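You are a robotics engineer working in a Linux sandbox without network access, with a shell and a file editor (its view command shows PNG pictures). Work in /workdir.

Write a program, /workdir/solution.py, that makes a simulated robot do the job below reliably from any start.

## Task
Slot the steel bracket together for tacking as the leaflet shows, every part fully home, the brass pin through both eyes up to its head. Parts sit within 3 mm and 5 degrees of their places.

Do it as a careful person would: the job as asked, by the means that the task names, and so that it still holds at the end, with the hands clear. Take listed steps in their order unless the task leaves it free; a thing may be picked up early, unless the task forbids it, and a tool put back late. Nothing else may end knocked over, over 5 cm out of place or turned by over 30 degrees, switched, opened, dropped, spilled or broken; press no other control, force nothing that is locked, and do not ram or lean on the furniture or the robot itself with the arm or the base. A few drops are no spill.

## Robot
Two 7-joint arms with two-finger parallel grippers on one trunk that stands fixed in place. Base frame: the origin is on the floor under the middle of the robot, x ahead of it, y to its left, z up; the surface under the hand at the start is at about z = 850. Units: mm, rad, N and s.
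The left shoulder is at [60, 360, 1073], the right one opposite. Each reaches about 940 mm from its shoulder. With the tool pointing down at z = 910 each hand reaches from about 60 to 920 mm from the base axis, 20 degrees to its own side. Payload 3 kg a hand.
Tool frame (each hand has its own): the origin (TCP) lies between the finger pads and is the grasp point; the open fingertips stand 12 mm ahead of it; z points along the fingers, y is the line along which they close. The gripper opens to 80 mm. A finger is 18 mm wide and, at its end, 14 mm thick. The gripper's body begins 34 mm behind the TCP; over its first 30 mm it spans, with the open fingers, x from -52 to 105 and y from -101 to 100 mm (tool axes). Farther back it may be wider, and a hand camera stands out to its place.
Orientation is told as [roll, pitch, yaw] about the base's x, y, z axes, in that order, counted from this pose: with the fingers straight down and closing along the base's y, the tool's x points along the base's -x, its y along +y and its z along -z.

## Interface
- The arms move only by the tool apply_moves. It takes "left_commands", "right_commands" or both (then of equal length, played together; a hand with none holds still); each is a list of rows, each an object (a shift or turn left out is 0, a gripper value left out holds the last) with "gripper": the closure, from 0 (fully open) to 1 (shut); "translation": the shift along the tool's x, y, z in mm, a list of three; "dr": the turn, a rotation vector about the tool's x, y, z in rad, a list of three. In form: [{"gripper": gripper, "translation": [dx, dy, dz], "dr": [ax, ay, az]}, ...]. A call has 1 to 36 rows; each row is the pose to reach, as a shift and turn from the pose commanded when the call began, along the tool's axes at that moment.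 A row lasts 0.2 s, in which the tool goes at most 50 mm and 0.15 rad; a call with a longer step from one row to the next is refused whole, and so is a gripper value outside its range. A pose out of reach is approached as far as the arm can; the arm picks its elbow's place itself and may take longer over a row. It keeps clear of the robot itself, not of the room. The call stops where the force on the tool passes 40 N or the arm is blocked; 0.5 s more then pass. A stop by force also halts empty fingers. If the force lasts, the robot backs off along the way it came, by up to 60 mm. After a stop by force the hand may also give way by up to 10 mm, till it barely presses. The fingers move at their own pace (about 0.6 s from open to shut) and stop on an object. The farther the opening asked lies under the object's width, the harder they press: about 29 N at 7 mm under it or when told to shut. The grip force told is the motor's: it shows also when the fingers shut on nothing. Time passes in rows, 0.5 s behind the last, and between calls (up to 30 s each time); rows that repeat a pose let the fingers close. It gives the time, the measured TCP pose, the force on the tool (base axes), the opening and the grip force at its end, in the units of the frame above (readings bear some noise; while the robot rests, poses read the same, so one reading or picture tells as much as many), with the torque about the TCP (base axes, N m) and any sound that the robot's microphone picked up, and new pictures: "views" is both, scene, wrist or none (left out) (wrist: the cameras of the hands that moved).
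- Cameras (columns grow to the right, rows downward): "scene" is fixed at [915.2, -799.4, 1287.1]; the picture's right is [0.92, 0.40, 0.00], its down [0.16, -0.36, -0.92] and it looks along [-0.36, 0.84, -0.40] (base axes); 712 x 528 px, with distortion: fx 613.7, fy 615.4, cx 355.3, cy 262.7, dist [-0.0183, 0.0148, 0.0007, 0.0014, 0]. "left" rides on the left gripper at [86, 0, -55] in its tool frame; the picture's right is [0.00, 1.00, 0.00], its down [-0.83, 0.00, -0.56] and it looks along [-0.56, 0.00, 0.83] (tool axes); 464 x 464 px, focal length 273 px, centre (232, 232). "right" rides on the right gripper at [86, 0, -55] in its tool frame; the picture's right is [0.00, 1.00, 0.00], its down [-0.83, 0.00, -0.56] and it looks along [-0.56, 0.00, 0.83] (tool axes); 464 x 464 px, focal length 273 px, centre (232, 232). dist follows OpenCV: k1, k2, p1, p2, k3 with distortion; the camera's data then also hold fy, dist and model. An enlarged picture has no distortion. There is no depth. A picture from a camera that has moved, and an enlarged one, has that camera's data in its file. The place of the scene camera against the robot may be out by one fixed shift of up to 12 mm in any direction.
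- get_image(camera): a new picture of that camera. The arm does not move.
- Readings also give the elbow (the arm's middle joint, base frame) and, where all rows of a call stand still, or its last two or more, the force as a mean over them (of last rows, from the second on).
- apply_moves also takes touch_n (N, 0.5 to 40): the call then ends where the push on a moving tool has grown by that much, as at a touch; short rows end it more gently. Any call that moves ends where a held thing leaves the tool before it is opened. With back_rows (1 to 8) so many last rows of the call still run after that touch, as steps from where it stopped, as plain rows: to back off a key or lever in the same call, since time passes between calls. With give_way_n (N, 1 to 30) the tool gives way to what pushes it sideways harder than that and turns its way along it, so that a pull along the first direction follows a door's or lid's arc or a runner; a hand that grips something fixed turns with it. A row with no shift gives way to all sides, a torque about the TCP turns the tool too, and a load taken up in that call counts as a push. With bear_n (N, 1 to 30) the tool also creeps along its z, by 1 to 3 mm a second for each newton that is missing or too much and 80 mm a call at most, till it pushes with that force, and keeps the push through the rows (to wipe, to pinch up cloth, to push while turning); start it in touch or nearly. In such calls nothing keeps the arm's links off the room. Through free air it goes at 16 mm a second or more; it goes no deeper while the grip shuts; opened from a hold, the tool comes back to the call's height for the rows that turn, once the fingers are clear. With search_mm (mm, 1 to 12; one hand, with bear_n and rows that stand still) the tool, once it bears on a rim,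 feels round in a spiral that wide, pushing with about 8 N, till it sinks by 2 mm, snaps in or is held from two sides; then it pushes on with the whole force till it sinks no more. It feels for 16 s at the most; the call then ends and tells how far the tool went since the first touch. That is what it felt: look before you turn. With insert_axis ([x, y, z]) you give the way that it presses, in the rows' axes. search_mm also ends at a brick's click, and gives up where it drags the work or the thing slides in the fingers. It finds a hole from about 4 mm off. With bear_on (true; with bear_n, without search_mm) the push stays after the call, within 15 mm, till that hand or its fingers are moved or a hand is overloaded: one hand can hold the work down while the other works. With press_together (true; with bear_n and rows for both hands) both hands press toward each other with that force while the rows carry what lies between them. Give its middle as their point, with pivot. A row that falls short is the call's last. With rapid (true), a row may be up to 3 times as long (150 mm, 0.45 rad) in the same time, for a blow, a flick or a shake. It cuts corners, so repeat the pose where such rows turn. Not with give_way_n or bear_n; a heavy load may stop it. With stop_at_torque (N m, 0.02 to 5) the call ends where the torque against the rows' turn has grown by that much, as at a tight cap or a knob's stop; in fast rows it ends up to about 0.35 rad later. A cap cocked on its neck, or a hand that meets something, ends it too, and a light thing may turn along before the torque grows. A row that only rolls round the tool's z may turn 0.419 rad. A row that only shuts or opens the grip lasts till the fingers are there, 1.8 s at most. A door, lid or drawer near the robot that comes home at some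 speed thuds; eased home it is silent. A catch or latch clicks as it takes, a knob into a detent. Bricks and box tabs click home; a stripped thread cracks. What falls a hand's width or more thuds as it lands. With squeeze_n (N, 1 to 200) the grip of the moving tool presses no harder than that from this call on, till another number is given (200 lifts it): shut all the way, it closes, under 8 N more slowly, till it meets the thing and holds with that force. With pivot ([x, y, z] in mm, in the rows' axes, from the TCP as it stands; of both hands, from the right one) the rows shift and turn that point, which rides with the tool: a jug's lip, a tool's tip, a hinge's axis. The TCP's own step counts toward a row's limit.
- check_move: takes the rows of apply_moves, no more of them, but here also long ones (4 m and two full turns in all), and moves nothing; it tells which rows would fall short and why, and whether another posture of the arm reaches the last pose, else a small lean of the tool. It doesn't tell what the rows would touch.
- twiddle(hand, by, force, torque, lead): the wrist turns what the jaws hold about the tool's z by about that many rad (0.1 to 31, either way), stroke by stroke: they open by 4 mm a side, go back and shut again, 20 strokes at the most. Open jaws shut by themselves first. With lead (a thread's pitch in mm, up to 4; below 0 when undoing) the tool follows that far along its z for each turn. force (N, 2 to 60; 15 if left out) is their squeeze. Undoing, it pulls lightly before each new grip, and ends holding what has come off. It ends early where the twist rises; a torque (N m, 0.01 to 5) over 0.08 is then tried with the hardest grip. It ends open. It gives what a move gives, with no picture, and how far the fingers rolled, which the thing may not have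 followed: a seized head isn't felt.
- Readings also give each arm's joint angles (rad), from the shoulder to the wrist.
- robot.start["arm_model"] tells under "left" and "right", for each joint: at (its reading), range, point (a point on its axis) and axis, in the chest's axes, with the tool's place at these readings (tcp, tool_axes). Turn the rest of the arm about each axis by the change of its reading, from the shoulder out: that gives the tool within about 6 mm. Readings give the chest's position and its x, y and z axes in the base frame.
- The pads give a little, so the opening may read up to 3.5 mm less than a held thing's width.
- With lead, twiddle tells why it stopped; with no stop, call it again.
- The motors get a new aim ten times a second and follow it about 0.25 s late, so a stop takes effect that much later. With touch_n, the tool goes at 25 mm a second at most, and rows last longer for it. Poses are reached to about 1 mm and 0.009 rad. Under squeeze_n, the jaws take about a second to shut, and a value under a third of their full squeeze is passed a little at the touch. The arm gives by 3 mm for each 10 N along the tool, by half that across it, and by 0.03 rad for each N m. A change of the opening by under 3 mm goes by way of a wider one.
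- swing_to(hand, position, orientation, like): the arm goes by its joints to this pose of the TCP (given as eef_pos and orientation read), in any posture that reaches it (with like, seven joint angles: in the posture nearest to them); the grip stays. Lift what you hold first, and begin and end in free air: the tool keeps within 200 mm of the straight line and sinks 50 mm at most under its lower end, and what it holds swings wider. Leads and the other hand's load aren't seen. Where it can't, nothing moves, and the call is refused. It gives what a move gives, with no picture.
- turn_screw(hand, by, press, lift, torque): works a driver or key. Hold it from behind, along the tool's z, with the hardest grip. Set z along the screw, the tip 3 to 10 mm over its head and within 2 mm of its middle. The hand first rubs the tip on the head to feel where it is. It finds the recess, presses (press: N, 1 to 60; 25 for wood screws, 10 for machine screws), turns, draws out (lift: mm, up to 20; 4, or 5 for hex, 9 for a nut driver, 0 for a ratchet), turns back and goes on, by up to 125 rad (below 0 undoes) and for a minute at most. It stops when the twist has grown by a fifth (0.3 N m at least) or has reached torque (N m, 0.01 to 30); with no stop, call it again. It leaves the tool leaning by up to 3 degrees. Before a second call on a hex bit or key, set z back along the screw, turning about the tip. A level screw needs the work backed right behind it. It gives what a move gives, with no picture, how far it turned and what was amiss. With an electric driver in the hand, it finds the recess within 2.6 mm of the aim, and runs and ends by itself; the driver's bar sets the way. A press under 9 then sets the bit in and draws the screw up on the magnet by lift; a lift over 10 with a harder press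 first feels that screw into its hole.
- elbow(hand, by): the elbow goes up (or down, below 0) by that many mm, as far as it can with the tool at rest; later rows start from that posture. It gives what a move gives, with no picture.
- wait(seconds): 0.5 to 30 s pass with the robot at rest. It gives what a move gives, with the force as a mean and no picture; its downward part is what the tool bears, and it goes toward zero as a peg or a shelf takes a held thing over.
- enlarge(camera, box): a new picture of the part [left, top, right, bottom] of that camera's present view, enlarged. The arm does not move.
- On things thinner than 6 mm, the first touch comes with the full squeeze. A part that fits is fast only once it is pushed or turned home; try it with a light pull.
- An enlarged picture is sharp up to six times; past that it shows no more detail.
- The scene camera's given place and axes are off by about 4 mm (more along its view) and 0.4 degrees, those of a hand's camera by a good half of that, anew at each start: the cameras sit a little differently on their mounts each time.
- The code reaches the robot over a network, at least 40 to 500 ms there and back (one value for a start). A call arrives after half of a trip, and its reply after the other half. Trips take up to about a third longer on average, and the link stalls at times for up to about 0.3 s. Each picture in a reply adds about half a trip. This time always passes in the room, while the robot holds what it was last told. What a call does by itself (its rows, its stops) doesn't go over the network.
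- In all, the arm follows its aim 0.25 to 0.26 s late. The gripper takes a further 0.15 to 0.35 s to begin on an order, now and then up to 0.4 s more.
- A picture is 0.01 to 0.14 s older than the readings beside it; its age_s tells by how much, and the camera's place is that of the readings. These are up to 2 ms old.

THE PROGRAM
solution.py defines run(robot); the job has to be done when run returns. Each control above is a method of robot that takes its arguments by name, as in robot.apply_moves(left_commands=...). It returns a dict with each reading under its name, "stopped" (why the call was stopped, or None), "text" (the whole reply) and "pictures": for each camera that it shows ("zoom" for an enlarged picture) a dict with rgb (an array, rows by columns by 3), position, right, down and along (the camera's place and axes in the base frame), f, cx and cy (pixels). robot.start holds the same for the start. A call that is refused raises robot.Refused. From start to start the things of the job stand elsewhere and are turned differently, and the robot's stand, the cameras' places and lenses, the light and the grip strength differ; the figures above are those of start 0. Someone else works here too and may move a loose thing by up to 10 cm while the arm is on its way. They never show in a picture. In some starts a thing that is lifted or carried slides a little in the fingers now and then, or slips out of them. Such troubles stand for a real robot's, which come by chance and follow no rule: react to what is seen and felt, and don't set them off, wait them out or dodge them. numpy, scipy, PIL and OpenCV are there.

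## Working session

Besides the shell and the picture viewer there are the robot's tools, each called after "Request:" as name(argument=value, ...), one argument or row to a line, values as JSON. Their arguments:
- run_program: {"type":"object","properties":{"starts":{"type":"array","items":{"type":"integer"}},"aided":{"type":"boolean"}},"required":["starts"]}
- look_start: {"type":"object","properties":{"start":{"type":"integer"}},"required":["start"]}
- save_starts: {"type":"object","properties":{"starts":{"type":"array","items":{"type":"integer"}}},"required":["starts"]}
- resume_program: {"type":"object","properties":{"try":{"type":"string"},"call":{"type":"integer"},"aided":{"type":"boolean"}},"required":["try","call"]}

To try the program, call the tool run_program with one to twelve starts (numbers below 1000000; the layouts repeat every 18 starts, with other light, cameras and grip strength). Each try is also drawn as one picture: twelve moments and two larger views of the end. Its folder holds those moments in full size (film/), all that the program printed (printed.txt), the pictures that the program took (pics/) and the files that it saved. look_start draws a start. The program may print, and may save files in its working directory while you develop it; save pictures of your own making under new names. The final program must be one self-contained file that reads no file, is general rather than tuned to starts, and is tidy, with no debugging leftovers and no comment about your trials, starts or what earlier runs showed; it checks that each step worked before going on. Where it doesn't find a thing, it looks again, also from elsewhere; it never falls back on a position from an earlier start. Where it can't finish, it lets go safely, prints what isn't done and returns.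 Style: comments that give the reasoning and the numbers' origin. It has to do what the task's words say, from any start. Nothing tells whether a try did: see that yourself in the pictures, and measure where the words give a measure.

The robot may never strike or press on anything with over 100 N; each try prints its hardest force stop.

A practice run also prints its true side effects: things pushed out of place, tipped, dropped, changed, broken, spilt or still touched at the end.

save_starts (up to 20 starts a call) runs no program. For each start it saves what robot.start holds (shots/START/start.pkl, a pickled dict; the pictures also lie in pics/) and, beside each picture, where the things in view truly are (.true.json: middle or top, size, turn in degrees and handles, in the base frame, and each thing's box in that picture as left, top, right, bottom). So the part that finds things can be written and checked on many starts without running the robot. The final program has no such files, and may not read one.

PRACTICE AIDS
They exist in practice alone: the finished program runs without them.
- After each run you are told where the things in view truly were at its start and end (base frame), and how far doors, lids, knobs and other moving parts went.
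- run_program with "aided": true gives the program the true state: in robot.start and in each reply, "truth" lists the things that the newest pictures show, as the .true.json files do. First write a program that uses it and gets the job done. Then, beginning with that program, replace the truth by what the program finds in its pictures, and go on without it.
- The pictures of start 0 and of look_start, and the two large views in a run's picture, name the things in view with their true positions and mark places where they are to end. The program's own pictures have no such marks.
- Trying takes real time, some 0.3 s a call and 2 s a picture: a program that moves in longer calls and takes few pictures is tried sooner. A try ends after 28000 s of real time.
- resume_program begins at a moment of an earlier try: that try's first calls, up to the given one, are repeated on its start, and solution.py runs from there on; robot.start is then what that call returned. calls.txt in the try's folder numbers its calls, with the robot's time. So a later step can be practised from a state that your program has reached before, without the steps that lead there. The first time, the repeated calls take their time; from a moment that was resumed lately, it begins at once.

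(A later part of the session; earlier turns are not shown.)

```bash
cd /workdir/dev; cat p8_job.py
```

```text
# ---------------------------------------------------------------------------
# The job.
# ---------------------------------------------------------------------------
# Where a part waits for its last measurement, in its seat's frame: about 8 mm short of the
# first touch. A gusset's back meets the outer rib, so it comes down 4 mm farther out.
WAITING = {"web": (0, 0, 16), "rib": (0, 0, 58), "gusset": (4, 0, 18), "boss": (0, 0, 16),
           "deck": (0, 0, 17), "lug": (0, 0, 16), "pin": (-56, 0, 0)}


class Job(Bench):
    margin = 0.0    # asked of the plate's place on top of the usual, once that has proved too tight

    # -- taking and leaving --------------------------------------------------
    def grasp(self, thing, plan):
        arm = plan.arm
        self.calibrate(arm)
        thing.T = plan.turned
        self.travel(arm, self.overhead(arm, thing.T @ inv(plan.grip)), gap=opening(plan.width), rest=3)
        self.sight([arm.picture(widened(thing.points, 12))], thing)
        take = thing.T @ inv(plan.grip)
        stopped = arm.move(self.overhead(arm, take), take, step=8, touch_n=6, rest=1)
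        if stopped and arm.pose[2, 3] > take[2, 3] + 2:
            note("touched on the way down", to_twist(inv(take) @ arm.pose), arm.force)
            raise Lost(thing)
        arm.set_gap(0)
        note("gripped", thing.kind, arm.gap, to_twist(inv(take) @ arm.pose), arm.force)
        # The pads give, so the gap may read up to 3.5 mm under the part's width.
        if not -4 < arm.gap - plan.width < 2.5:
            arm.set_gap(opening(plan.width))
            raise Lost(thing)
        arm.hold(thing, plan)
        thing.origin = thing.T

    def pick(self, thing, plan):
        arm = plan.arm
        self.grasp(thing, plan)
        clear = arm.aim
        if thing.kind == "pin" and any(norm(lug.middle - thing.middle) < 35 for lug in self.seated("lug")):
            clear = thing.T @ shift(-50) @ inv(thing.T) @ arm.aim    # it is caught in an eye
            self.expect(arm, arm.move(clear, step=4, touch_n=10))
        self.expect(arm, arm.move(self.overhead(arm, clear), step=15))

    def release(self, arm):
        arm.part = None
        arm.set_gap(min(arm.width + 10, FULL_GAP))
        self.expect(arm, arm.move(raised(arm.aim, 25), self.overhead(arm, raised(arm.aim, 50)), step=15, rest=3))

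    def set_down(self, arm, goal, resting):
        """Lowers the load to the goal till it touches; it will then lie as `resting`."""
        part = arm.part
        self.travel(arm, raised(goal, 20) @ inv(arm.grip), rest=3)
        self.sight_load(arm, [arm.picture(widened(part.points, 15))])
        if part.kind in RAIL_LENGTH and goal[2, 2] > 0.8:     # it has to find the gap between its rails
            self.lower(arm, goal, 0, 22)
        else:
            put = goal @ inv(arm.grip)
            arm.move(raised(put, 10), raised(put, -9), step=2.5, touch_n=3)
            self.expect(arm, None)
        note("set down", part.kind, to_twist(inv(goal) @ part.T))
        self.release(arm)
        part.T = resting
        self.sight([arm.picture(widened(part.points, 15))], part, 10, 0.15)

    # -- putting in ----------------------------------------------------------
    def home(self, kind, seat, pictures):
        """The seat's pose as these pictures show it. Lugs and pin follow the deck, which has play."""
        T = self.sight(pictures, self.plate)
        if kind in ("lug", "pin"):
            deck = self.seated("deck")[0]
            seen = self.sight(pictures, deck, 2.5 if T is not None else 7, 0.02)
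            if T is None or seen is not None:
                yaw = heading(self.plate.T) + wrap(heading(deck.T) - heading(self.plate.T), PI)
                T = flat(*deck.place, yaw) @ inv(deck.seat)
        return (self.plate.T if T is None else T) @ seat

    def measure(self, arm, seat):
        """The seat and the load in pictures from one pose, so that the camera's errors cancel."""
        pictures = [arm.picture(), arm.picture(widened(arm.part.points, 10))]
        self.sight_load(arm, pictures[1:])
        return self.home(arm.part.kind, seat, pictures[:1])

    def approach(self, arm, seat):
        """Goes above the seat, by way of a look past the load if that hides the plate from there."""
        def above():
            return self.overhead(arm, self.plate.T @ seat @ shift(*WAITING[arm.part.kind]) @ inv(arm.grip))

        def shown(T):
            return exposure([arm.view(T)], *self.plate.body, self.bodies(self.plate, arm.part))
        if shown(above()) < 2.5 * HIDDEN:
            room = Room(self.things(arm.part))
            poses = [self.overhead(arm, raised(above() @ shift(x, y), 20)) for x in (0, -50) for y in (-80, 80)]
            poses = [T for T in poses if arm.reaches(T) and room(arm, T, arm.gap) > 15]
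            if poses:
                self.sight([self.look(arm, max(poses, key=shown))], self.plate)
        self.travel(arm, above(), rest=3)

    def insert(self, arm, seat, turned):
        """Brings the load home in the seat, turned as given (both in the plate's frame), and lets go."""
        part = arm.part
        out, _, height = WAITING[part.kind]
        self.approach(arm, turned)
        home = self.measure(arm, turned)
        for _ in range(2):
            T = home @ shift(out, 0, height) @ inv(arm.grip)
            self.expect(arm, arm.move(raised(T, max(0.0, arm.aim[2, 3] - T[2, 3])), T, step=8, touch_n=6, rest=3))
            home = self.measure(arm, turned)
            if self.slide_pin(arm, home) if part.kind == "pin" else self.lower(arm, home, out, height):
                return self.leave(arm, seat, home)
            back = home[:3, :3] @ [out, 0, height] - (part.place - home[:3, 3])
            self.expect(arm, arm.move(shift(*back * ((1, 1, 0) if part.kind == "pin" else UP)) @ arm.aim, step=8))
        raise Trouble(f"the {part.kind} does not go home")

    def lower(self, arm, home, out, height):
        """Lowers the load into its slots, feeling round if it meets their rim. True if it is down."""
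        def tool(x, z):
            return home @ shift(x, 0, z) @ inv(arm.grip)

        def left():
            self.expect(arm, None)
            return arm.part.place[2] - home[2, 3]
        stopped = arm.move(tool(out, height - 4), tool(out / 10, height - 6), tool(0, -9), step=2.5, touch_n=7)
        note("touch", left(), to_twist(inv(home) @ arm.part.T), arm.force, bool(stopped))
        if left() > 2.5:
            arm.play([arm.aim] * 2, bear_n=14, search_mm=3, insert_axis=(-arm.aim[2, :3]).tolist())
            note("search", to_twist(inv(home) @ arm.part.T), arm.force, str(arm.reply["stopped"])[25:90])
        # On the rim it would stand 6 mm or more too high.
        return left() < 3.5

    def slide_pin(self, arm, home):
        """Slides the pin along its axis, less hard than would push the bracket away. True if it is in."""
        stopped = arm.move(home @ inv(arm.grip), step=2.5, touch_n=6, rest=2)
        self.expect(arm, None)
        note("pin", to_twist(inv(home) @ arm.part.T), arm.force, bool(stopped))
        return norm(arm.part.place - home[:3, 3]) < 3

    def nudge_pin(self, arm, pin, seat):
        """Looks at the pin from the side, and pushes its head on to the lug. Returns the seat's pose.

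        The shut fingers push and do not grip, since a gripped pin would drag the lugs over.
        """
        tool = shift(z=5) @ turn(*to_twist(inv(arm.grip))[3:])
        tips = apply(tool, hand_points(0))
        tool = shift(-PIN_HEAD - tips[np.abs(tips[:, 2]) < 7, 0].max()) @ tool
        for beyond in (0.5, 1.2, 1.9, None):
            pictures = self.close_looks(pin, 2)
            home = self.home("pin", seat, pictures)
            self.sight(pictures, pin, 7, 0.03)
            short = -apply(inv(home), pin.place)[0]
            note("pin short", short)
            # At 9 mm short, its point is out of the far eye.
            if beyond is None or not 1.2 < short < 9:
                return home
            behind = home @ shift(-short - 6) @ tool
            self.travel(arm, self.overhead(arm, behind), gap=0)
            self.expect(arm, arm.move(behind, step=8, touch_n=6, rest=2))
            arm.move(home @ shift(beyond) @ tool, step=1.5, touch_n=4, rest=2)
            pin.T = home
            self.expect(arm, arm.move(behind, self.overhead(arm, behind), step=15))

    def leave(self, arm, seat, home):
        """Lets go of a part that feels home, and checks by eye that it is."""
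        part = arm.part
        dragged = (part.place - home[:3, 3]) * [1, 1, 0]
        if norm(dragged) > 3:   # the feeling round has taken the plate along
            self.carry(self.plate, shift(*dragged) @ self.plate.T)
        turned = min((seat @ symmetry for symmetry in SYMMETRIES[part.kind]),
                     key=lambda T: norm(inv(self.plate.T @ T)[:3, :3] @ part.T[:3, :3] - np.eye(3)))
        part.T, arm.part = self.plate.T @ turned, None
        try:
            self.release(arm)
            if part.kind == "pin":
                home = self.nudge_pin(arm, part, turned)
            else:
                part.T = home = self.home(part.kind, turned, [arm.picture()])
                if self.sight([arm.picture(widened(part.points, 10))], part, 4, 0.03) is None:
                    self.sight(self.close_looks(part, 1), part, 4, 0.03)
        except Lost:
            raise Lost(part)
        note("seated", part.kind, to_twist(inv(home) @ part.T))
        if not in_place(part, home):
            raise Lost(part)
        part.seat = seat
        if part.kind != "deck":
            part.T = home

    # -- making room ---------------------------------------------------------
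    def shortfall(self, stances):
        """How far the plate is from where an upright hand gets both each loose part and its seat."""
        # Hand and wrist stand out some 130 mm from the plate's middle, whichever way they are turned.
        worst = 130 - self.to_tall_things(stances[..., 0])
        if self.loose("gusset"):    # at the outer ribs and the gussets, the hand's body reaches to these corners
            corners = [x * point.real + y * point.imag * 1j for point in (145 + 32j, 105 + 101j)
                       for x in (-1, 1) for y in (-1, 1)]
            worst = np.maximum(worst, 12 - self.to_fixtures(placed(stances, corners)).min(-1))
        for part in self.loose():
            seats = placed(stances, [point_of(seat[:2, 3]) for seat in SEATS[part.kind]])
            far = np.array([np.abs(seats - point_of(arm.shoulder)) for arm in self.arms])
            if part.kind == "boss":     # these two can be laid down on the way, and so change hands
                far = far.min(0).max(-1)
            elif part.kind == "pin":
                far = far.max(-1).min(0) + 50
            else:
                to_part = np.array([arm.distance(part.place) for arm in self.arms])
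                far = far[to_part <= max(EASY_REACH, to_part.min())].max(-1).min(0)
            worst = np.maximum(worst, far - EASY_REACH)
        return worst + self.margin

    def plan_leg(self, leg):
        """The arm and the angles of towing_pose that suit this leg best, or None."""
        way = self.plate.T[:3, :2] @ [leg[1].real, leg[1].imag]
        # A hook's roll lifts the other finger 7 mm clear.
        choices = ((np.arange(-5, 6) * 0.2, [0.52], (PI, 0), (-0.085, 0.085)) if leg[2]
                   else ([0], (0.1, 0.3, 0.5), (PI, 0), [0]))
        options = []
        for arm, angles in itertools.product(self.arms, itertools.product(*choices)):
            T = towing_pose(self.plate.T, leg, *angles)
            poses = [raised(T, 60)] + [shift(*(s * way)) @ T for s in (0, 0.33, 0.67, 1)]
            if arm.reaches(*poses):
                # With the forearm in line with the tool the wrist has to spin to keep the pose.
                cost = abs(angles[0]) + angles[1] + 0.4 * (angles[2] == 0) + 0.3 * (not arm.calibrated) + 5 * max(
                    0, *(arm.posture(p)[1] @ p[:3, 2] - 0.8 for p in poses))
                options.append((cost, arm, angles, poses))
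        now = stance_of(self.plate.T)
        room = Room(self.things(self.plate, *(b for b in self.loose("boss") if outside(now, point_of(b.place)) < 25)),
                    table=False)
        for _, arm, angles, poses in sorted(options, key=lambda option: option[0]):
            if all(room(arm, p, FULL_GAP) > 6 for p in poses):
                return arm, angles
        return None

    def plan_tow(self):
        """The first leg with its arm and angles, and the plate's whole track; None if it may or must stay."""
        now = stance_of(self.plate.T)
        least = self.clearance(placed(now, PLATE_RIM)).min()
        if self.seated("boss") or (self.shortfall(now) < 0 and least > 10):
            return None
        planned = functools.lru_cache(lambda k: self.plan_leg(LEGS[k]))
        bosses = np.array([point_of(boss.place) for boss in self.loose("boss")])
        tracks, chosen = now[None, None], np.zeros((1, 0), int)
        # A beam search: every leg is tried on the 200 best tracks so far.
        for _ in range(8):
            n, k = np.indices((len(tracks), len(LEGS))).reshape(2, -1)
            (middle, spin), (points, ways, hooks) = tracks[n, -1].T, LEGS[k].T
            points, slack = middle + spin * points, 0.8 * hooks.real
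            # The hand leans against the way, and gains up to 110 mm of reach if that is outward.
            fine = np.any([np.abs(out) < EASY_REACH + 110 * np.cos(np.maximum(np.abs(np.angle(-spin * ways / out)) - slack, 0))
                           for out in (points - point_of(arm.shoulder) for arm in self.arms)], axis=0)
            fine &= (hooks != 0) | (self.to_rack(points) > 45)
            if chosen.size:
                fine &= np.isin(chosen[n, 0], [first for first in np.unique(chosen[:, 0]) if planned(first)])
            n, k = n[fine], k[fine]
            legs = towed(tracks[n, -1], LEGS[k])
            room = self.clearance(placed(legs, PLATE_RIM)).min(-1)
            fine = room.min(1) > min(20, least - 2)
            tracks, chosen = np.concatenate([tracks[n], legs], axis=1)[fine], np.c_[chosen[n], k][fine]
            lack = np.maximum(self.shortfall(tracks[:, -1]) + 15, 30 - room[fine, -1])
            in_the_way = (outside(tracks[:, :, None], bosses).min(1) < 30).sum(1)
            order = np.argsort(np.maximum(lack, -20) + 100 * in_the_way + 10 * LEGS[chosen, 2].real.sum(1))
            for i in order[lack[order] < 0]:
                if planned(chosen[i, 0]):
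                    return (LEGS[chosen[i, 0]], *planned(chosen[i, 0])), tracks[i]
            cells = np.round(tracks[order, -1] * [1 / 15, 4])
            keep = order[np.sort(np.unique(cells, axis=0, return_index=True)[1])[:200]]
            tracks, chosen = tracks[keep], chosen[keep]
        return None

    def tow(self, leg, arm, angles):
        """Slides the plate along one leg."""
        self.calibrate(arm)
< truncated lines 270-281 >
...ons)
        note("hooked", T[2, 3] - arm.pose[2, 3], arm.force)
        start, idle = point_of(arm.pose[:2, 3]), 0 if leg[2] else 7
        way = before[1] * leg[1] * (1 + idle / abs(leg[1]))
        # The plate's edge lifts a rake by some 2 mm, so that is aimed at the table once it bears.
        low = raised(arm.aim, 0 if leg[2] else TABLE_Z + 0.5 - apply(arm.pose, hand_points(FULL_GAP))[:, 2].min())
        stopped = arm.move(*(shift(s * way.real, s * way.imag) @ low for s in (12 / abs(way), 1)), step=5, **options)
        note("towed", T[2, 3] - arm.pose[2, 3], arm.force, stopped)
        share = max(0, abs(point_of(arm.pose[:2, 3]) - start) - idle) / abs(leg[1])
        self.carry(self.plate, pose_of(towed(before, leg * [1, share, 1])[-1], TABLE_Z + SLAB))
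        self.expect(arm, arm.move(raised(arm.aim, 15), self.overhead(arm, raised(arm.aim, 80)), step=20, rest=3))
        try:
            self.sight([arm.picture()], self.plate, 20, 0.2)
        except Lost:    # the fingers slipped on the way
            note("tow slipped")
            T = self.viewpoint(arm, self.plate.place, 0, 350)
            self.find_plate([arm.picture() if T is None else self.look(arm, T)])

    def free_spots(self, boss, track, margin):
        """Spots of the table for the boss, this far from other things and the plate's track; the best first."""
        spots = CHART[::5, ::5, 0] + 1j * CHART[::5, ::5, 1]
        free = (self.clearance(spots) > margin) & (outside(track[:, None, None], spots).min(0) > margin + 12)
        for other in self.loose():
            free &= np.abs(spots - point_of(other.middle)) > (40 if other is boss else margin + 25)
        # It is best where an upright hand can take it on to the plate, and not on one of the table's holes.
        onward = np.min([np.maximum(np.abs(spots - point_of(arm.shoulder)), abs(track[-1, 0] - point_of(arm.shoulder)))
                         for arm in self.arms], axis=0)
        awkward = np.maximum(onward + 25 - EASY_REACH, 115 - self.to_tall_things(spots))
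        clutter = np.where(self.clutter > 0, self.clutter, 0.03)
        clutter = cv2.dilate(clutter, np.ones((15, 15)))[::5, ::5]
        cost = np.abs(spots - point_of(boss.place)) + 30 * np.maximum(awkward, 0) + 3000 * clutter
        found = []
        for spot in spots[free][np.argsort(cost[free])]:
            if all(abs(spot - other) > 50 for other in found):
                found.append(spot)
                yield np.array([spot.real, spot.imag, TABLE_Z])

    def park(self, boss, track):
        """Stands the boss upright on the table, clear of the plate's track."""
        def stand(thing, spot):
            # It would tip at 0.6 rad, so one that lay on its side may be let go 0.25 aslant.
            goals = [shift(*spot) @ turn(z=yaw) @ shift(z=8 * abs(tilt)) @ turn(y=tilt) @ shift(z=TAB)
                     for yaw in np.arange(24) * PI / 12 for tilt in ([0] if thing.T[2, 2] > 0.8 else [-0.25, 0.25])]
            return plan_transfer(self.arms, thing, goals, self.things(boss))
        for spot in itertools.islice(self.free_spots(boss, track, 32), 6):
            plan = stand(boss, spot)
            if plan:
                note("park", plan.arm.side, plan.cost, spot, lean_of(plan.turned @ inv(plan.grip)))
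                self.pick(boss, plan)
                return self.set_down(plan.arm, plan.goal, shift(*spot + TAB * UP))
        # With no room for a leaning hand, it is first laid in the open, its top toward the arm.
        for spot in itertools.islice(self.free_spots(boss, track, 50), 6):
            bearing = min(self.arms, key=lambda arm: arm.distance(spot)).bearing(spot)
            for off in (0, 0.7, -0.7):
                lying = flat(*spot + 12 * UP, bearing + off) @ turn(y=-PI / 2)
                plan = stand(Thing("boss", lying), spot) and plan_transfer(
                    self.arms, boss, [lying @ symmetry for symmetry in SYMMETRIES["boss"]], self.things(boss),
                    HOLDS["boss"] + BOSS_BY_ITS_ENDS)
                if plan:
                    note("park lying", plan.arm.side, plan.cost, spot, plan.width)
                    self.pick(boss, plan)
                    return self.set_down(plan.arm, plan.goal, lying)
        raise Trouble("there is no way to move a boss aside")

    def make_room(self):
        """Gets the plate within reach, and the bosses off it and out of its way."""
        for _ in range(14):
            leg, track = self.plan_tow() or (None, stance_of(self.plate.T)[None])
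            # A boss is 12 mm in radius; the fingers that take it need some 15 more.
            bosses = [b for b in self.loose("boss") if outside(track, point_of(b.place)).min() < (25 if leg else 16)]
            if bosses:
                self.park(min(bosses, key=lambda b: min(arm.distance(b.place) for arm in self.arms)), track)
            elif leg:
                self.tow(*leg)
            else:
                return
        raise Trouble("the plate could not be brought within reach")

    def relay_pin(self, pin, goals):
        """The leaflet leaves no room to take the pin by its head, so it first goes onto empty rails."""
        best = None
        for (kind, slot), half in itertools.product(RACKED[:5], HALF_TURNS):
            # On the rails' edges the head's axis lies 22 mm above the board, the point 5 mm lower.
            goal = self.rack.T @ shift(*slot[:2, 3], 22) @ half @ shift(-13.5)
            resting = Thing("pin", goal @ shift(z=-0.3) @ turn(y=0.11))
            onward = plan_transfer(self.arms, resting, goals, self.things(pin))
            first = onward and plan_transfer(self.arms, pin, [goal], self.things(pin), PIN_BY_ITS_ENDS)
            if first and (best is None or first.cost + onward.cost < best[0]):
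                best = (first.cost + onward.cost, first, resting.T)
        if best is None:
            raise Trouble("no hand gets at the pin")
        _, plan, resting = best
        self.pick(pin, plan)
        self.set_down(plan.arm, plan.goal, resting)

    # -- picking up what has fallen ------------------------------------------
    def empty_rails(self, part):
        """Upright poses for a sheet between rails that are long enough, free and within reach."""
        slots = [self.rack.T @ shift(*slot[:2, 3], TAB * (part.kind != "rib")) @ half for kind, slot in RACKED
                 for half in HALF_TURNS if RAIL_LENGTH.get(kind, 0) > 0.8 * RAIL_LENGTH[part.kind]]
        return [T for T in slots if self.arms[0].distance(T[:3, 3]) < EASY_REACH - 20 and all(
            part.shape[0].distance(T, other.points, 10).min() > 8 for other in self.loose() if other is not part)]

    def hand_over(self, first, second):
        """Passes the load of the first plan's arm to that of the second."""
        giver, taker, part = first.arm, second.arm, first.arm.part
        symmetry = inv(first.goal) @ second.turned
        self.travel(giver, first.goal @ inv(giver.grip), rest=3)
        self.travel(taker, part.T @ symmetry @ inv(second.grip) @ shift(z=-90), gap=opening(SHEET), rest=3)
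        self.expect(taker, taker.move(taker.aim @ shift(z=45), step=15, touch_n=6, rest=3))
        pictures = [arm.picture(widened(part.points, 15)) for arm in self.arms]
        hands = [(fingers(round(arm.gap)) + HAND, arm.pose) for arm in self.arms]
        T, quality = settle(pictures, *part.body, hands)
        note("held out", to_twist(inv(part.T) @ T), quality)
        if quality > FOUND:
            part.T, giver.grip = T, inv(giver.pose) @ T
        turned = part.T @ symmetry
        self.expect(taker, taker.move(turned @ inv(second.grip), step=8, touch_n=6, rest=2))
        taker.set_gap(0)
        note("handed over", taker.gap, taker.force)
        if not SHEET - 4 < taker.gap < SHEET + 2.5:
            taker.set_gap(opening(SHEET))
            raise Trouble(f"the {part.kind} could not be passed to the other hand")
        giver.part, part.T = None, turned
        taker.hold(part, second)
        part.origin = second.goal
        giver.set_gap(min(giver.width + 12, FULL_GAP))
        self.expect(giver, giver.move(giver.aim @ shift(z=-90), step=15))

    def plan_drag(self, part):
        """A level way to draw a lying part by, so that it lies flat with room for the fingers, and
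        its pose there; or None."""
        prism, room = part.shape[0], Room(self.things(part))
        normal = (part.T @ prism.frame)[:3, 2]
        laid = shift(*part.middle) @ turn(*np.cross(normal * np.sign(normal[2]), UP)) @ shift(*-part.middle) @ part.T
        corner = part.middle[:2] - 160
        heights = relief(self.bodies(part), corner, 320)

        def under(points):
            u, v = np.round(points[..., :2] - corner).astype(int).T
            return heights[v, u].T
        face = part.middle + np.mgrid[-66:67:3, -66:67:3, 0:1].reshape(3, -1).T
        face = face[prism.distance(laid, face, 1) < 0]
        rim, outward = apply(part.T, prism.edges[:, :3]), prism.edges[:, 9:12] @ part.T[:3, :3].T
        for length, k in itertools.product((12, 20, 30, 45, 70), range(8)):
            way = length * level(heading(self.rack.T) + k * PI / 4)
            # No edge that goes ahead may run into anything, and its middle has to end up supported.
            ahead = rim[outward @ way > 0.5 * length]
            path = ahead + np.linspace(3 / length, 1, length // 2)[:, None, None] * way
            floor = under(face + way)
            borne = cv2.convexHull((face[floor > floor.max() - 1, :2] - part.middle[:2]).astype(np.float32))
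            if ((under(path) > ahead[:, 2] + 2.5).any() or self.to_edge(point_of(part.middle + way)) < 40
                    or cv2.pointPolygonTest(borne, (0, 0), True) < 4):
                continue
            goal = shift(*way[:2], floor.max() + prism.half[2] - part.middle[2]) @ laid
            if plan_lifts(self.arms, Thing(part.kind, goal), room):
                return way, goal
        return None

    def drag(self, part):
        """Draws a lying part off what it leans on or lies against, under the shut fingertips."""
        way, goal = self.plan_drag(part) or (None, None)
        if way is None:
            raise Trouble(f"no hand gets at a fallen {part.kind}")
        room, middle = Room(self.things(part)), part.middle
        ends = [middle + (TIP + 3) * UP, Thing(part.kind, goal).middle + (TIP + 3) * UP]
        options = []
        for arm, twist, lean in itertools.product(self.arms, np.arange(-4, 7) * PI / 8, (0, 0.25, 0.5)):
            bearing = arm.bearing(middle)
            poses = [tool_down(*end, bearing + np.sign(arm.mid_twist) * twist, lean * level(bearing)) for end in ends]
            options.append((sum(room.strain(arm, T, 0) for T in poses) + 15 * lean + 0.2 * abs(twist), arm, poses[0]))
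        cost, arm, T = min(options, key=lambda option: option[0])
        note("DRAG", part.kind, arm.side, cost, way)
        if cost == np.inf:
            raise Trouble(f"no hand gets at a fallen {part.kind}")
        self.travel(arm, self.overhead(arm, T), gap=0)
        arm.move(raised(T, 15), raised(T, -4), step=5, touch_n=4)
        # Pressing with three times a sheet's weight, the pads hold it better than the wood or the table does.
        options = dict(bear_n=12, insert_axis=(-T[2, :3]).tolist())
        arm.play([arm.aim] * 4, **options)
        start = arm.pose[:3, 3].copy()
        arm.move(shift(*way) @ arm.aim, step=2, rest=3, **options)
        note("dragged", arm.pose[:3, 3] - start, arm.force)
        part.T = goal
        self.expect(arm, arm.move(raised(arm.aim, 15), self.overhead(arm, raised(arm.aim, 30)), step=15))
        self.examine(part)

    def stand_up(self, part):
        """Brings a fallen sheet upright into empty rails, or at least a step nearer to that."""
        goals, obstacles = self.empty_rails(part), self.things(part)
        plan = plan_transfer(self.arms, part, goals, obstacles, FALLEN_HOLDS[part.kind])
        plans = [plan] if plan else goals and plan_handover(
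            self.arms, part, goals, obstacles, apply(self.rack.T, [0, -120, 170]))
        if not plans:
            return self.drag(part)
        note("STAND UP", part.kind, [(p.arm.side, round(p.cost), p.width) for p in plans])
        self.calibrate(plans[-1].arm)
        self.pick(part, plans[0])
        if len(plans) > 1:
            self.hand_over(*plans)
        self.set_down(plans[-1].arm, plans[-1].goal, plans[-1].goal)

    # -- the leaflet, step by step -------------------------------------------
    def install(self, kind):
        self.make_room()
        seats = [(seat, seat @ symmetry) for seat in self.free_seats(kind) for symmetry in SYMMETRIES[kind]]
        goals = [self.plate.T @ turned for _, turned in seats]
        plans = [(plan_transfer(self.arms, part, goals, self.things(part)), part) for part in self.loose(kind)]
        plans = [p for p in plans if p[0]]
        if not plans:
            part = self.loose(kind)[0]
            if kind == "pin":
                return self.relay_pin(part, goals)
            if kind == "boss":
                return self.park(part, stance_of(self.plate.T)[None])
            for part in self.loose(kind):
                if kind == "deck" and abs(part.place[2] - TABLE_Z - BOARD - 10) + 40 * (1 - part.T[2, 2]) > 2:
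                    return self.drag(part)
                if kind != "deck" and (part.T[2, 2] < 0.97 or self.to_rack(point_of(part.place)) > 0):
                    return self.stand_up(part)
            self.margin = 15 - (self.shortfall(stance_of(self.plate.T)) - self.margin)
            if self.plan_tow():
                return None
            raise Trouble(f"no hand can bring a {kind} to its seat")
        plan, part = min(plans, key=lambda p: p[0].cost)
        note("PLAN", kind, plan.arm.side, plan.cost, lean_of(plan.goal @ inv(plan.grip)))
        self.pick(part, plan)
        self.insert(plan.arm, *next(s for s, goal in zip(seats, goals) if goal is plan.goal))

    def recover(self, trouble):
        """Empties the hands, then finds out how things stand."""
        for arm in self.arms:
            if arm.part:
                self.set_down(arm, arm.part.origin, arm.part.origin)
        self.survey([trouble.thing] if isinstance(trouble, Lost) else [])

    def to_do(self):
        return [kind for kind, count in COUNT.items() for _ in range(count - len(self.seated(kind)))]

    def assemble(self):
        setbacks, trouble = 0, Trouble("nothing is known yet")
        while trouble or self.to_do():
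            try:
                if trouble or self.missing():
                    self.recover(trouble)
                    trouble = None
                else:
                    self.install(self.to_do()[0])
            except Trouble as new:
                note("SETBACK", new)
                setbacks, trouble = setbacks + 1, new
                if setbacks > SETBACKS:
                    raise
        for arm in self.arms:
            self.stand_by(arm)


SETBACKS = 6
```

```bash
cd /workdir/dev; sed -n 264,284p p8_job.py; cat p7_bench.py
```

```text
            tracks, chosen = tracks[keep], chosen[keep]
        return None

    def tow(self, leg, arm, angles):
        """Slides the plate along one leg."""
        self.calibrate(arm)
        note("hook", arm.side, np.round(leg), np.array(angles))
        self.travel(arm, self.overhead(arm, towing_pose(self.plate.T, leg, *angles)), gap=FULL_GAP, rest=3)
        self.sight([arm.picture()], self.plate)
        T, before = towing_pose(self.plate.T, leg, *angles), stance_of(self.plate.T)
        # The plate slides under 5 to 8 N; about twice that keeps a hook in its hole.
        options = dict(bear_n=13, insert_axis=(-T[2, :3]).tolist()) if leg[2] else {}
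        self.expect(arm, arm.move(self.overhead(arm, T), raised(T, 4 if leg[2] else 0), step=8, touch_n=6))
        if leg[2]:
            arm.play([arm.aim] * 6, **options)
            if T[2, 3] - arm.pose[2, 3] < 3:    # a corner of the fingertip is on the rim
                note("rim", T[2, 3] - arm.pose[2, 3])
                arm.play([arm.aim] * 2, search_mm=4, **options)
        note("hooked", T[2, 3] - arm.pose[2, 3], arm.force)
        start, idle = point_of(arm.pose[:2, 3]), 0 if leg[2] else 7
        way = before[1] * leg[1] * (1 + idle / abs(leg[1]))
# ---------------------------------------------------------------------------
# What is known of the bench, and moving and looking about it.
# ---------------------------------------------------------------------------
HIDDEN = 0.08       # exposure under which a picture tells nothing of a thing
# Where an idle hand waits. The right one leaves room for the left arm over the plate; the left
# one has the bench's monitor beside it.
RESTS = {"right": (280, -550), "left": (350, 378)}


def in_place(part, home):
    """Whether the part sits at this pose, by a little less than the task's 3 mm and 5 degrees."""
    errors = [to_twist(inv(home @ symmetry) @ part.T) for symmetry in SYMMETRIES[part.kind]]
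    counted = {"boss": [3, 4], "pin": [4, 5]}.get(part.kind, [3, 4, 5])
    return any(norm(e[:3]) < 2.6 and norm(e[counted]) < 0.075 for e in errors)


class Lost(Trouble):
    """A thing is not where it was last seen."""

    def __init__(self, thing):
        super().__init__(f"the {thing.kind} is not where it was")
        self.thing = thing


class Bench:
    def __init__(self, robot):
        self.arms = [Arm(robot, "right"), Arm(robot, "left")]
        self.rack = self.leaflet = self.fixtures = self.plate = None
        self.parts = []         # the kit without the plate, as far as it is found
        self.clutter = None     # a chart of the table's holes and stains
        self.last_seen = []     # where the parts that are missing now were

    def things(self, *but):
        return [t for t in [self.rack, self.leaflet, self.fixtures, self.plate] + self.parts if t and t not in but]

    def bodies(self, *but):
        return [t.body for t in self.things(self.fixtures, *but)]

    def loose(self, kind=None):
        return [p for p in self.parts if p.seat is None and kind in (None, p.kind)]

    def seated(self, kind=None):
        return [p for p in self.parts if p.seat is not None and kind in (None, p.kind)]

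    def free_seats(self, kind):
        return [seat for seat in SEATS[kind] if not any(p.seat is seat for p in self.seated(kind))]

    def riders(self, carrier):
        """The parts that go along with the plate or with the rack."""
        if carrier is self.plate:
            return self.seated()
        return [p for p in self.loose() if self.to_rack(point_of(p.middle)) < 0
                and all(p is not arm.part for arm in self.arms)]

    def carry(self, carrier, T):
        for part in self.riders(carrier):
            part.T = T @ inv(carrier.T) @ part.T
        carrier.T = T

    def to_tall_things(self, points):
        """How far points of the table are before the fixtures and before the leaflet."""
        leaflet = stance_of(self.leaflet.T)
        return np.minimum(self.to_fixtures(points), -((points - leaflet[0]) / leaflet[1]).imag)

    def to_fixtures(self, points):
        bench = stance_of(self.fixtures.T)
        return FIXTURES_X - ((points - bench[0]) / bench[1]).real

    def to_edge(self, points):
        bench = stance_of(self.fixtures.T)
        local = (points - bench[0]) / bench[1]
        return np.minimum(local.real - EDGE_X, local.imag - EDGE_Y)

    def to_rack(self, points):
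        return outside(stance_of(self.rack.T), points, RACK_HALF)

    def clearance(self, points):
        return np.min([self.to_rack(points), self.to_tall_things(points), self.to_edge(points)], axis=0)

    # -- moving --------------------------------------------------------------
    def overhead(self, arm, T):
        """T, raised till the hand and its load are 20 mm above everything in the kit."""
        top = max([t.points[:, 2].max() for t in self.parts if t is not arm.part] + [TABLE_Z + 40])
        points = hand_points(FULL_GAP)
        if arm.part:
            points = np.vstack([points, apply(arm.grip, arm.part.edges)])
        return raised(T, max(0.0, top + 20 - apply(T, points)[:, 2].min()))

    def travel(self, arm, T, **options):
        """Goes up, across and down to T, round the leaflet if need be."""
        for other in self.arms:
            if other is not arm and not other.part:
                self.stand_by(other)
        start, end = self.overhead(arm, arm.aim), self.overhead(arm, T)

        def nearer(pose):
            return shift(*-130 * level(arm.bearing(pose[:3, 3])), ) @ raised(pose, 30)
        routes = [[], [nearer(start)], [nearer(end)], [nearer(start), nearer(end)]]
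        room = Room(self.things(arm.part))
        best = (-np.inf, [])
        for route in routes:
            poses = arm.path([start] + route + [end], 60)
            poses = [arm.drawn_in(p) for p in poses if p[2, 3] > min(start[2, 3], end[2, 3]) - 1]
            best = max(best, (min(room(arm, p, arm.gap) for p in poses), route), key=lambda r: r[0])
            if best[0] > 12:
                break
        route = [start] * bool(start[2, 3] > arm.aim[2, 3] + 1) + best[1] + [end] * bool(end[2, 3] > T[2, 3] + 1)
        self.expect(arm, arm.move(*route, T, **options))

    def expect(self, arm, stopped):
        """Checks after a move that the hand got there and still has its load."""
        if arm.part and arm.gap < arm.width - 4.5:
            part, arm.part = arm.part, None
            note("DROPPED", part.kind, arm.pose[:3, 3], stopped)
            # It has fallen straight back, or into its seat, or else to the table under the hand.
            T = min([part.origin] + [self.plate.T @ seat for seat in self.free_seats(part.kind)],
                    key=lambda T: norm(T[:2, 3] - part.place[:2]))
            part.T = T if norm(T[:2, 3] - part.place[:2]) < 30 else raised(part.T, TABLE_Z - part.points[:, 2].min())
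            arm.set_gap(min(arm.width + 10, FULL_GAP))
            raise Lost(part)
        if stopped:
            raise Trouble(f"the {arm.side} arm did not get there ({stopped})")

    def stand_by(self, arm):
        """Takes the arm up and to its own side, out of the other's way."""
        rest = tool_down(*RESTS[arm.side], TABLE_Z + 300, 0)
        if norm(arm.pose[:3, 3] - rest[:3, 3]) > 30:
            above = arm.drawn_in(raised(arm.aim, max(0.0, TABLE_Z + 210 - arm.aim[2, 3])))
            self.expect(arm, arm.move(self.overhead(arm, arm.aim), above, rest))

    # -- looking -------------------------------------------------------------
    def viewpoint(self, arm, point, twist, distance, leans=(0, 0.15, 0.3, 0.45, 0.6), lowest=0.0):
        """A free pose that faces the point, the hand turned by twist from the arm's line."""
        bearing, room = arm.bearing(point), Room(self.things(arm.part))
        for further, lean in itertools.product((0, 50, 100, 150), leans):
            T = arm.facing(point, distance + further, bearing + twist, lean * level(bearing))
            if (T[2, 3] >= lowest and np.allclose(self.overhead(arm, T), T) and arm.reaches(T)
                    and room(arm, T, FULL_GAP) >= ROOMY):
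                return T
        return None

    def look(self, arm, T, points=None):
        self.travel(arm, T, rest=3, gap=None if arm.part else FULL_GAP)
        return arm.picture(points)

    def close_looks(self, thing, count, margin=25):
        """Enlarged pictures from the sides that show most of the thing."""
        options, others = [], self.bodies(thing)
        for arm, twist in itertools.product(self.arms, np.arange(-2, 5) * 0.75):
            T = self.viewpoint(arm, thing.middle, np.sign(arm.mid_twist) * twist, 170)
            if T is not None:
                seen = exposure([arm.view(T)], *thing.body, others) / np.sqrt(norm(T[:3, 3] - thing.middle))
                options.append((seen * (1 if arm.calibrated else 0.5), arm, twist, T))
        pictures = []
        while options and len(pictures) < count:
            _, arm, twist, T = max(options, key=lambda option: option[0])
            options = [option for option in options if option[1] is arm and abs(option[2] - twist) > 1]
            self.calibrate(arm)
            pictures.append(self.look(arm, T, widened(thing.points, margin)))
        return pictures

    def calibrate(self, arm):
        """Finds the camera's true seat by looking at the plate with the hand turned all round."""
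        if arm.calibrated:
            return
        pictures, sign = [], np.sign(arm.mid_twist)
        for twist, distance in ((-1.4, 230), (0, 400), (0, 220), (1.5, 230), (3.0, 230)):
            T = self.viewpoint(arm, self.plate.place, sign * twist, distance)
            if T is not None:
                pictures.append(self.look(arm, T, self.plate.points))
        solved = solve_mount(pictures, self.plate.T, self.bodies(self.plate))
        note("mount", arm.side, len(pictures), solved and to_twist(solved[0]))
        if solved is None:
            raise Lost(self.plate)
        arm.mount[:], arm.calibrated = solved[0], True
        self.carry(self.plate, solved[1])

    def sight(self, pictures, thing, slide=7.0, spin=0.08):
        """Measures a resting thing anew, near where it was; None if the pictures do not show it."""
        others = self.bodies(thing)
        seen = exposure(pictures, *thing.body, others)
        if seen < (2 * HIDDEN if thing is self.plate else HIDDEN):
            return note("hidden", thing.kind, seen)
        round_ = thing.kind == "boss" and abs(thing.T[2, 2]) > 0.8
        spans = in_plane(thing.T, UP, slide, 0 if round_ else spin)
        # From one picture, height and pitch are known better beforehand than they can be seen.
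        if thing in (self.plate, self.rack):
            slack = (1, 1, 1, 1e-4, 1e-4, 1e-4)
        elif thing.kind in RAIL_LENGTH and thing.T[2, 2] > 0.8:     # it may lean in its slot
            slack = (1, 1, 0.03, 0.03, 1e-4, 1e-4)
        else:
            slack = (0.03, 0.03, 0.03, 0.002, 0.002, 0.002)
        # It is taken to have stayed unless it fits clearly better elsewhere.
        T = refine(pictures, *thing.body, others, np.maximum(spans / 7, slack))
        quality = support(pictures, thing.shape, T, others)
        moved = fit(pictures, *thing.body, others, spans, slack)
        if moved[1] > quality + 0.03:
            T, quality = moved
        note("sight", thing.kind, to_twist(inv(thing.T) @ T), quality, "exposure", seen)
        if quality < (FAINT if thing is self.rack else FOUND):
            raise Lost(thing)
        if thing in (self.plate, self.rack):
            self.carry(thing, raised(T, thing.T[2, 3] - T[2, 3]))
        else:
            thing.T = T
        return T

    def sight_load(self, arm, pictures):
        """Measures how the part lies in the fingers: it may have slid between the pads."""
        part, T = arm.part, arm.pose @ arm.grip
        others, across = self.bodies(part), arm.pose[:3, 1]
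        if exposure(pictures, *part.body, others) < HIDDEN:
            return note("load hidden", exposure(pictures, *part.body, others))
        # A sheet is seen edge on, so only its corners tell where it is between the pads. Each
        # further freedom is therefore granted only if the corners then fit clearly better.
        plane = in_plane(T, across, 1, 0)
        slack = np.where(in_plane(T, across, 1, 1) > 0, [0.25] * 3 + [0.002] * 3, [0.5] * 3 + [0.004] * 3)
        found = refine(pictures, part.shape, T, others, slack)
        best = support(pictures, part.shape, found, others, plane)
        said = ["%.2f" % best]
        for spans, lead in ((plane * (7, 7, 0, 0, 0, 0), 0.05), (plane * 7, 0.12)):
            other = fit(pictures, part.shape, T, others, spans, slack)[0]
            quality = support(pictures, part.shape, other, others, plane)
            said += [to_twist(inv(T) @ other)[[0, 2, 4]], quality]
            if quality > best + lead:
                found, best = other, quality
        quality = support(pictures, part.shape, found, others)
        note("load", part.kind, to_twist(inv(T) @ found), quality, "|", *said)
        part.T, arm.grip = found, inv(arm.pose) @ found

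    # -- finding -------------------------------------------------------------
    def sweep(self, round_):
        """Pictures of the whole table, from above all that stands on it; each round from other places."""
        aside, twist = 70 * np.exp(2.4j * round_) * (round_ > 0), 0.5 * np.sin(2.4 * round_)
        pictures = []
        for k, spot in ((1, 750 + 100j), (0, 560), (0, 620 - 300j), (0, 800 - 150j)):
            arm, spot = self.arms[k], spot + aside
            T = self.viewpoint(arm, np.array([spot.real, spot.imag, TABLE_Z]), twist, 420,
                               (-0.3, -0.15, 0, 0.15), TABLE_Z + 290)
            if T is not None:
                pictures.append(self.look(arm, T))
        return pictures

    def find_rack(self, pictures):
        spans = (8, 8, 0, 0, 0, 0.04)
        guesses = scan(pictures, SHAPES["rack"][0], TABLE_Z + BOARD, 2)
        shape = joined([t.body for t in [self.rack] + self.riders(self.rack)]) if self.rack else SHAPES["kit"]
        T, quality = best_fit(pictures, shape, [T @ half for T in guesses for half in HALF_TURNS], [], spans)
        note("rack", T[:2, 3], heading(T), quality)
        if quality < FAINT:
            raise Trouble("the rack is not to be seen")
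        T[2, 3] = TABLE_Z + BOARD
        if self.rack:
            return self.carry(self.rack, T)
        # The leaflet stands behind the rack's far end.
        others = [(shape, T)]
        guess = search(pictures, SHAPES["leaflet"], T @ shift(190, 210, -BOARD), others, (90, 45, 0, 0, 0, 0.12), 4)[0]
        leaflet, quality = fit(pictures, SHAPES["leaflet"], guess, others, spans)
        note("leaflet", to_twist(inv(T) @ leaflet), quality)
        if quality < FAINT:
            raise Trouble("the leaflet is not to be seen")
        self.rack, self.leaflet, self.fixtures = Thing("rack", T), Thing("leaflet", leaflet), Thing("fixtures", T)
        self.parts = [Thing(kind, T @ slot) for kind, slot in RACKED]

    def find_plate(self, pictures):
        shape = joined([t.body for t in [self.plate] + self.seated()]) if self.plate else SHAPES["plate"]
        guesses = [T for T in scan(pictures, SHAPES["plate"][0], TABLE_Z + SLAB, 5)
                   if self.to_rack(point_of(T[:2, 3])) > 40][:3]
        if self.seated():
            guesses += [T @ HALF_TURNS[1] for T in guesses]
        others = self.bodies(self.plate, *self.seated())
        T, quality = best_fit(pictures, shape, guesses, others, (8, 8, 0, 0, 0, 0.04))
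        note("plate", T is not None and T[:2, 3], quality)
        if quality < FOUND + 0.1:
            raise Trouble("the foot plate is not to be seen")
        self.plate = self.plate or Thing("plate", T)
        self.carry(self.plate, flat(*T[:2, 3], TABLE_Z + SLAB, heading(T)))

    def missing(self):
        return [kind for kind, count in COUNT.items() for _ in range(count - sum(p.kind == kind for p in self.parts))]

    def find_strays(self, pictures):
        """Looks closely at each bright thing that is not accounted for, till all parts are."""
        if not self.missing():
            return
        knot, bright = knots(pictures, self.bodies(), TABLE_Z + (20 if "boss" in self.missing() else 10))
        cells = CHART[..., 0] + 1j * CHART[..., 1]
        beside_leaflet = np.abs(apply(inv(self.leaflet.T), chart_points(0))[..., 0]) > 210
        allowed = (self.to_edge(cells) > -10) & (self.to_tall_things(cells) > np.where(beside_leaflet, -100, 8))
        score = 2 * knot
        if "boss" in self.missing():    # one that stands shows a ring, 21 mm above what it stands on
            raised_floor = np.minimum(outside(stance_of(self.plate.T), cells), self.to_rack(cells)) < 8
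            score += np.maximum(*(likeness(pictures, SHAPES["boss"][0], TABLE_Z + z)[0] * where
                                  for z, where in ((21, 1), (30, raised_floor))))
        if self.last_seen:      # nothing falls, rolls or is moved much over 100 mm
            score *= np.exp(-np.min([np.abs(cells - place) for place in self.last_seen], axis=0) / 100)
        small = set(self.missing()) == {"boss"}
        for cell in peaks(score * bright * allowed, 22 if small else 35, 12):
            if not self.missing():
                break
            if any(p.shape[0].distance(p.T, np.r_[CHART[cell], p.middle[2]][None], 12)[0] < (12 if small else 0)
                   for p in self.loose()):
                continue
            dummy = Thing("boss", shift(*CHART[cell], relief(self.bodies(), CHART[cell] - 8, 16).max() + TAB))
            close = self.close_looks(dummy, *((2, 25) if small else (3, 70)))
            found = [(kind, *recognise(close, kind, dummy.place, heading(self.rack.T), self.bodies()))
                     for kind in set(self.missing())]
            kind, T, quality = max(found, key=lambda f: f[2])
            note("stray", CHART[cell], len(close), kind, T[:3, 3], T[:3, 2], quality)
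            if quality > (FOUND + 0.07 if kind == "boss" else SURE):
                self.parts.append(Thing(kind, T))
        if self.missing():
            raise Trouble(f"a {self.missing()[0]} is not to be seen")

    def examine(self, part):
        """Looks for the part near its pose from three sides, and notes whether it is in a seat or is missing."""
        pictures, others = self.close_looks(part, 3, 25 if part.kind == "boss" else 45), self.bodies(part)
        spans = (18, 2, 2, 0, 0, 0) if part.kind == "pin" and part.place[2] > TABLE_Z + 60 else (9, 9, 9, 0, 0, 0)
        T = search(pictures, part.shape, part.T, others, spans, 1.5)[0]
        T, quality = fit(pictures, part.shape, T, others, (2, 2, 2, 0.06, 0.06, 0.06), (1, 1, 1, 0.05, 0.05, 0.05))
        note("examined", part.kind, len(pictures), T[:3, 3], T[:3, 2], quality)
        if quality < SURE + 0.15:
            fallen = recognise(pictures, part.kind, part.middle, heading(self.rack.T), others)
            note("  or fallen", fallen[0][:3, 3], fallen[0][:3, 2], fallen[1])
            if fallen[1] > quality + 0.03:
                T, quality = fallen
        part.seat = None
        if quality < (FOUND if part.kind in ("boss", "pin") else SURE):
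            self.last_seen.append(point_of(part.middle))
            return self.parts.remove(part)
        part.T = T
        for seat in self.free_seats(part.kind):
            if in_place(part, self.plate.T @ seat):
                part.seat = seat

    def survey(self, doubtful=()):
        """Finds the rack and the plate, looks again at the doubtful parts, and finds those that are missing."""
        for round_ in range(3):
            pictures = self.sweep(round_)
            try:
                self.find_rack(pictures)
                before = self.plate and self.plate.T
                self.find_plate(pictures)
                self.calibrate(self.arms[0])
                self.sight([p for p in pictures if p.mount is self.arms[0].mount], self.rack, 8, 0.03)
                self.clutter = knots(pictures, self.bodies(), TABLE_Z)[0]
                if before is not None and norm(before - self.plate.T) > 15:
                    # A boss may have gone along with the plate, or have been pushed by it.
                    self.last_seen += [point_of(boss.place) for boss in self.loose("boss")]
                    self.parts = [p for p in self.parts if p not in self.loose("boss")]
                for part in doubtful:
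                    if part in self.parts:
                        self.examine(part)
                self.find_strays(pictures)
                return self.last_seen.clear()
            except Trouble as trouble:
                note("survey:", trouble)
                if round_ == 2:
                    raise
```

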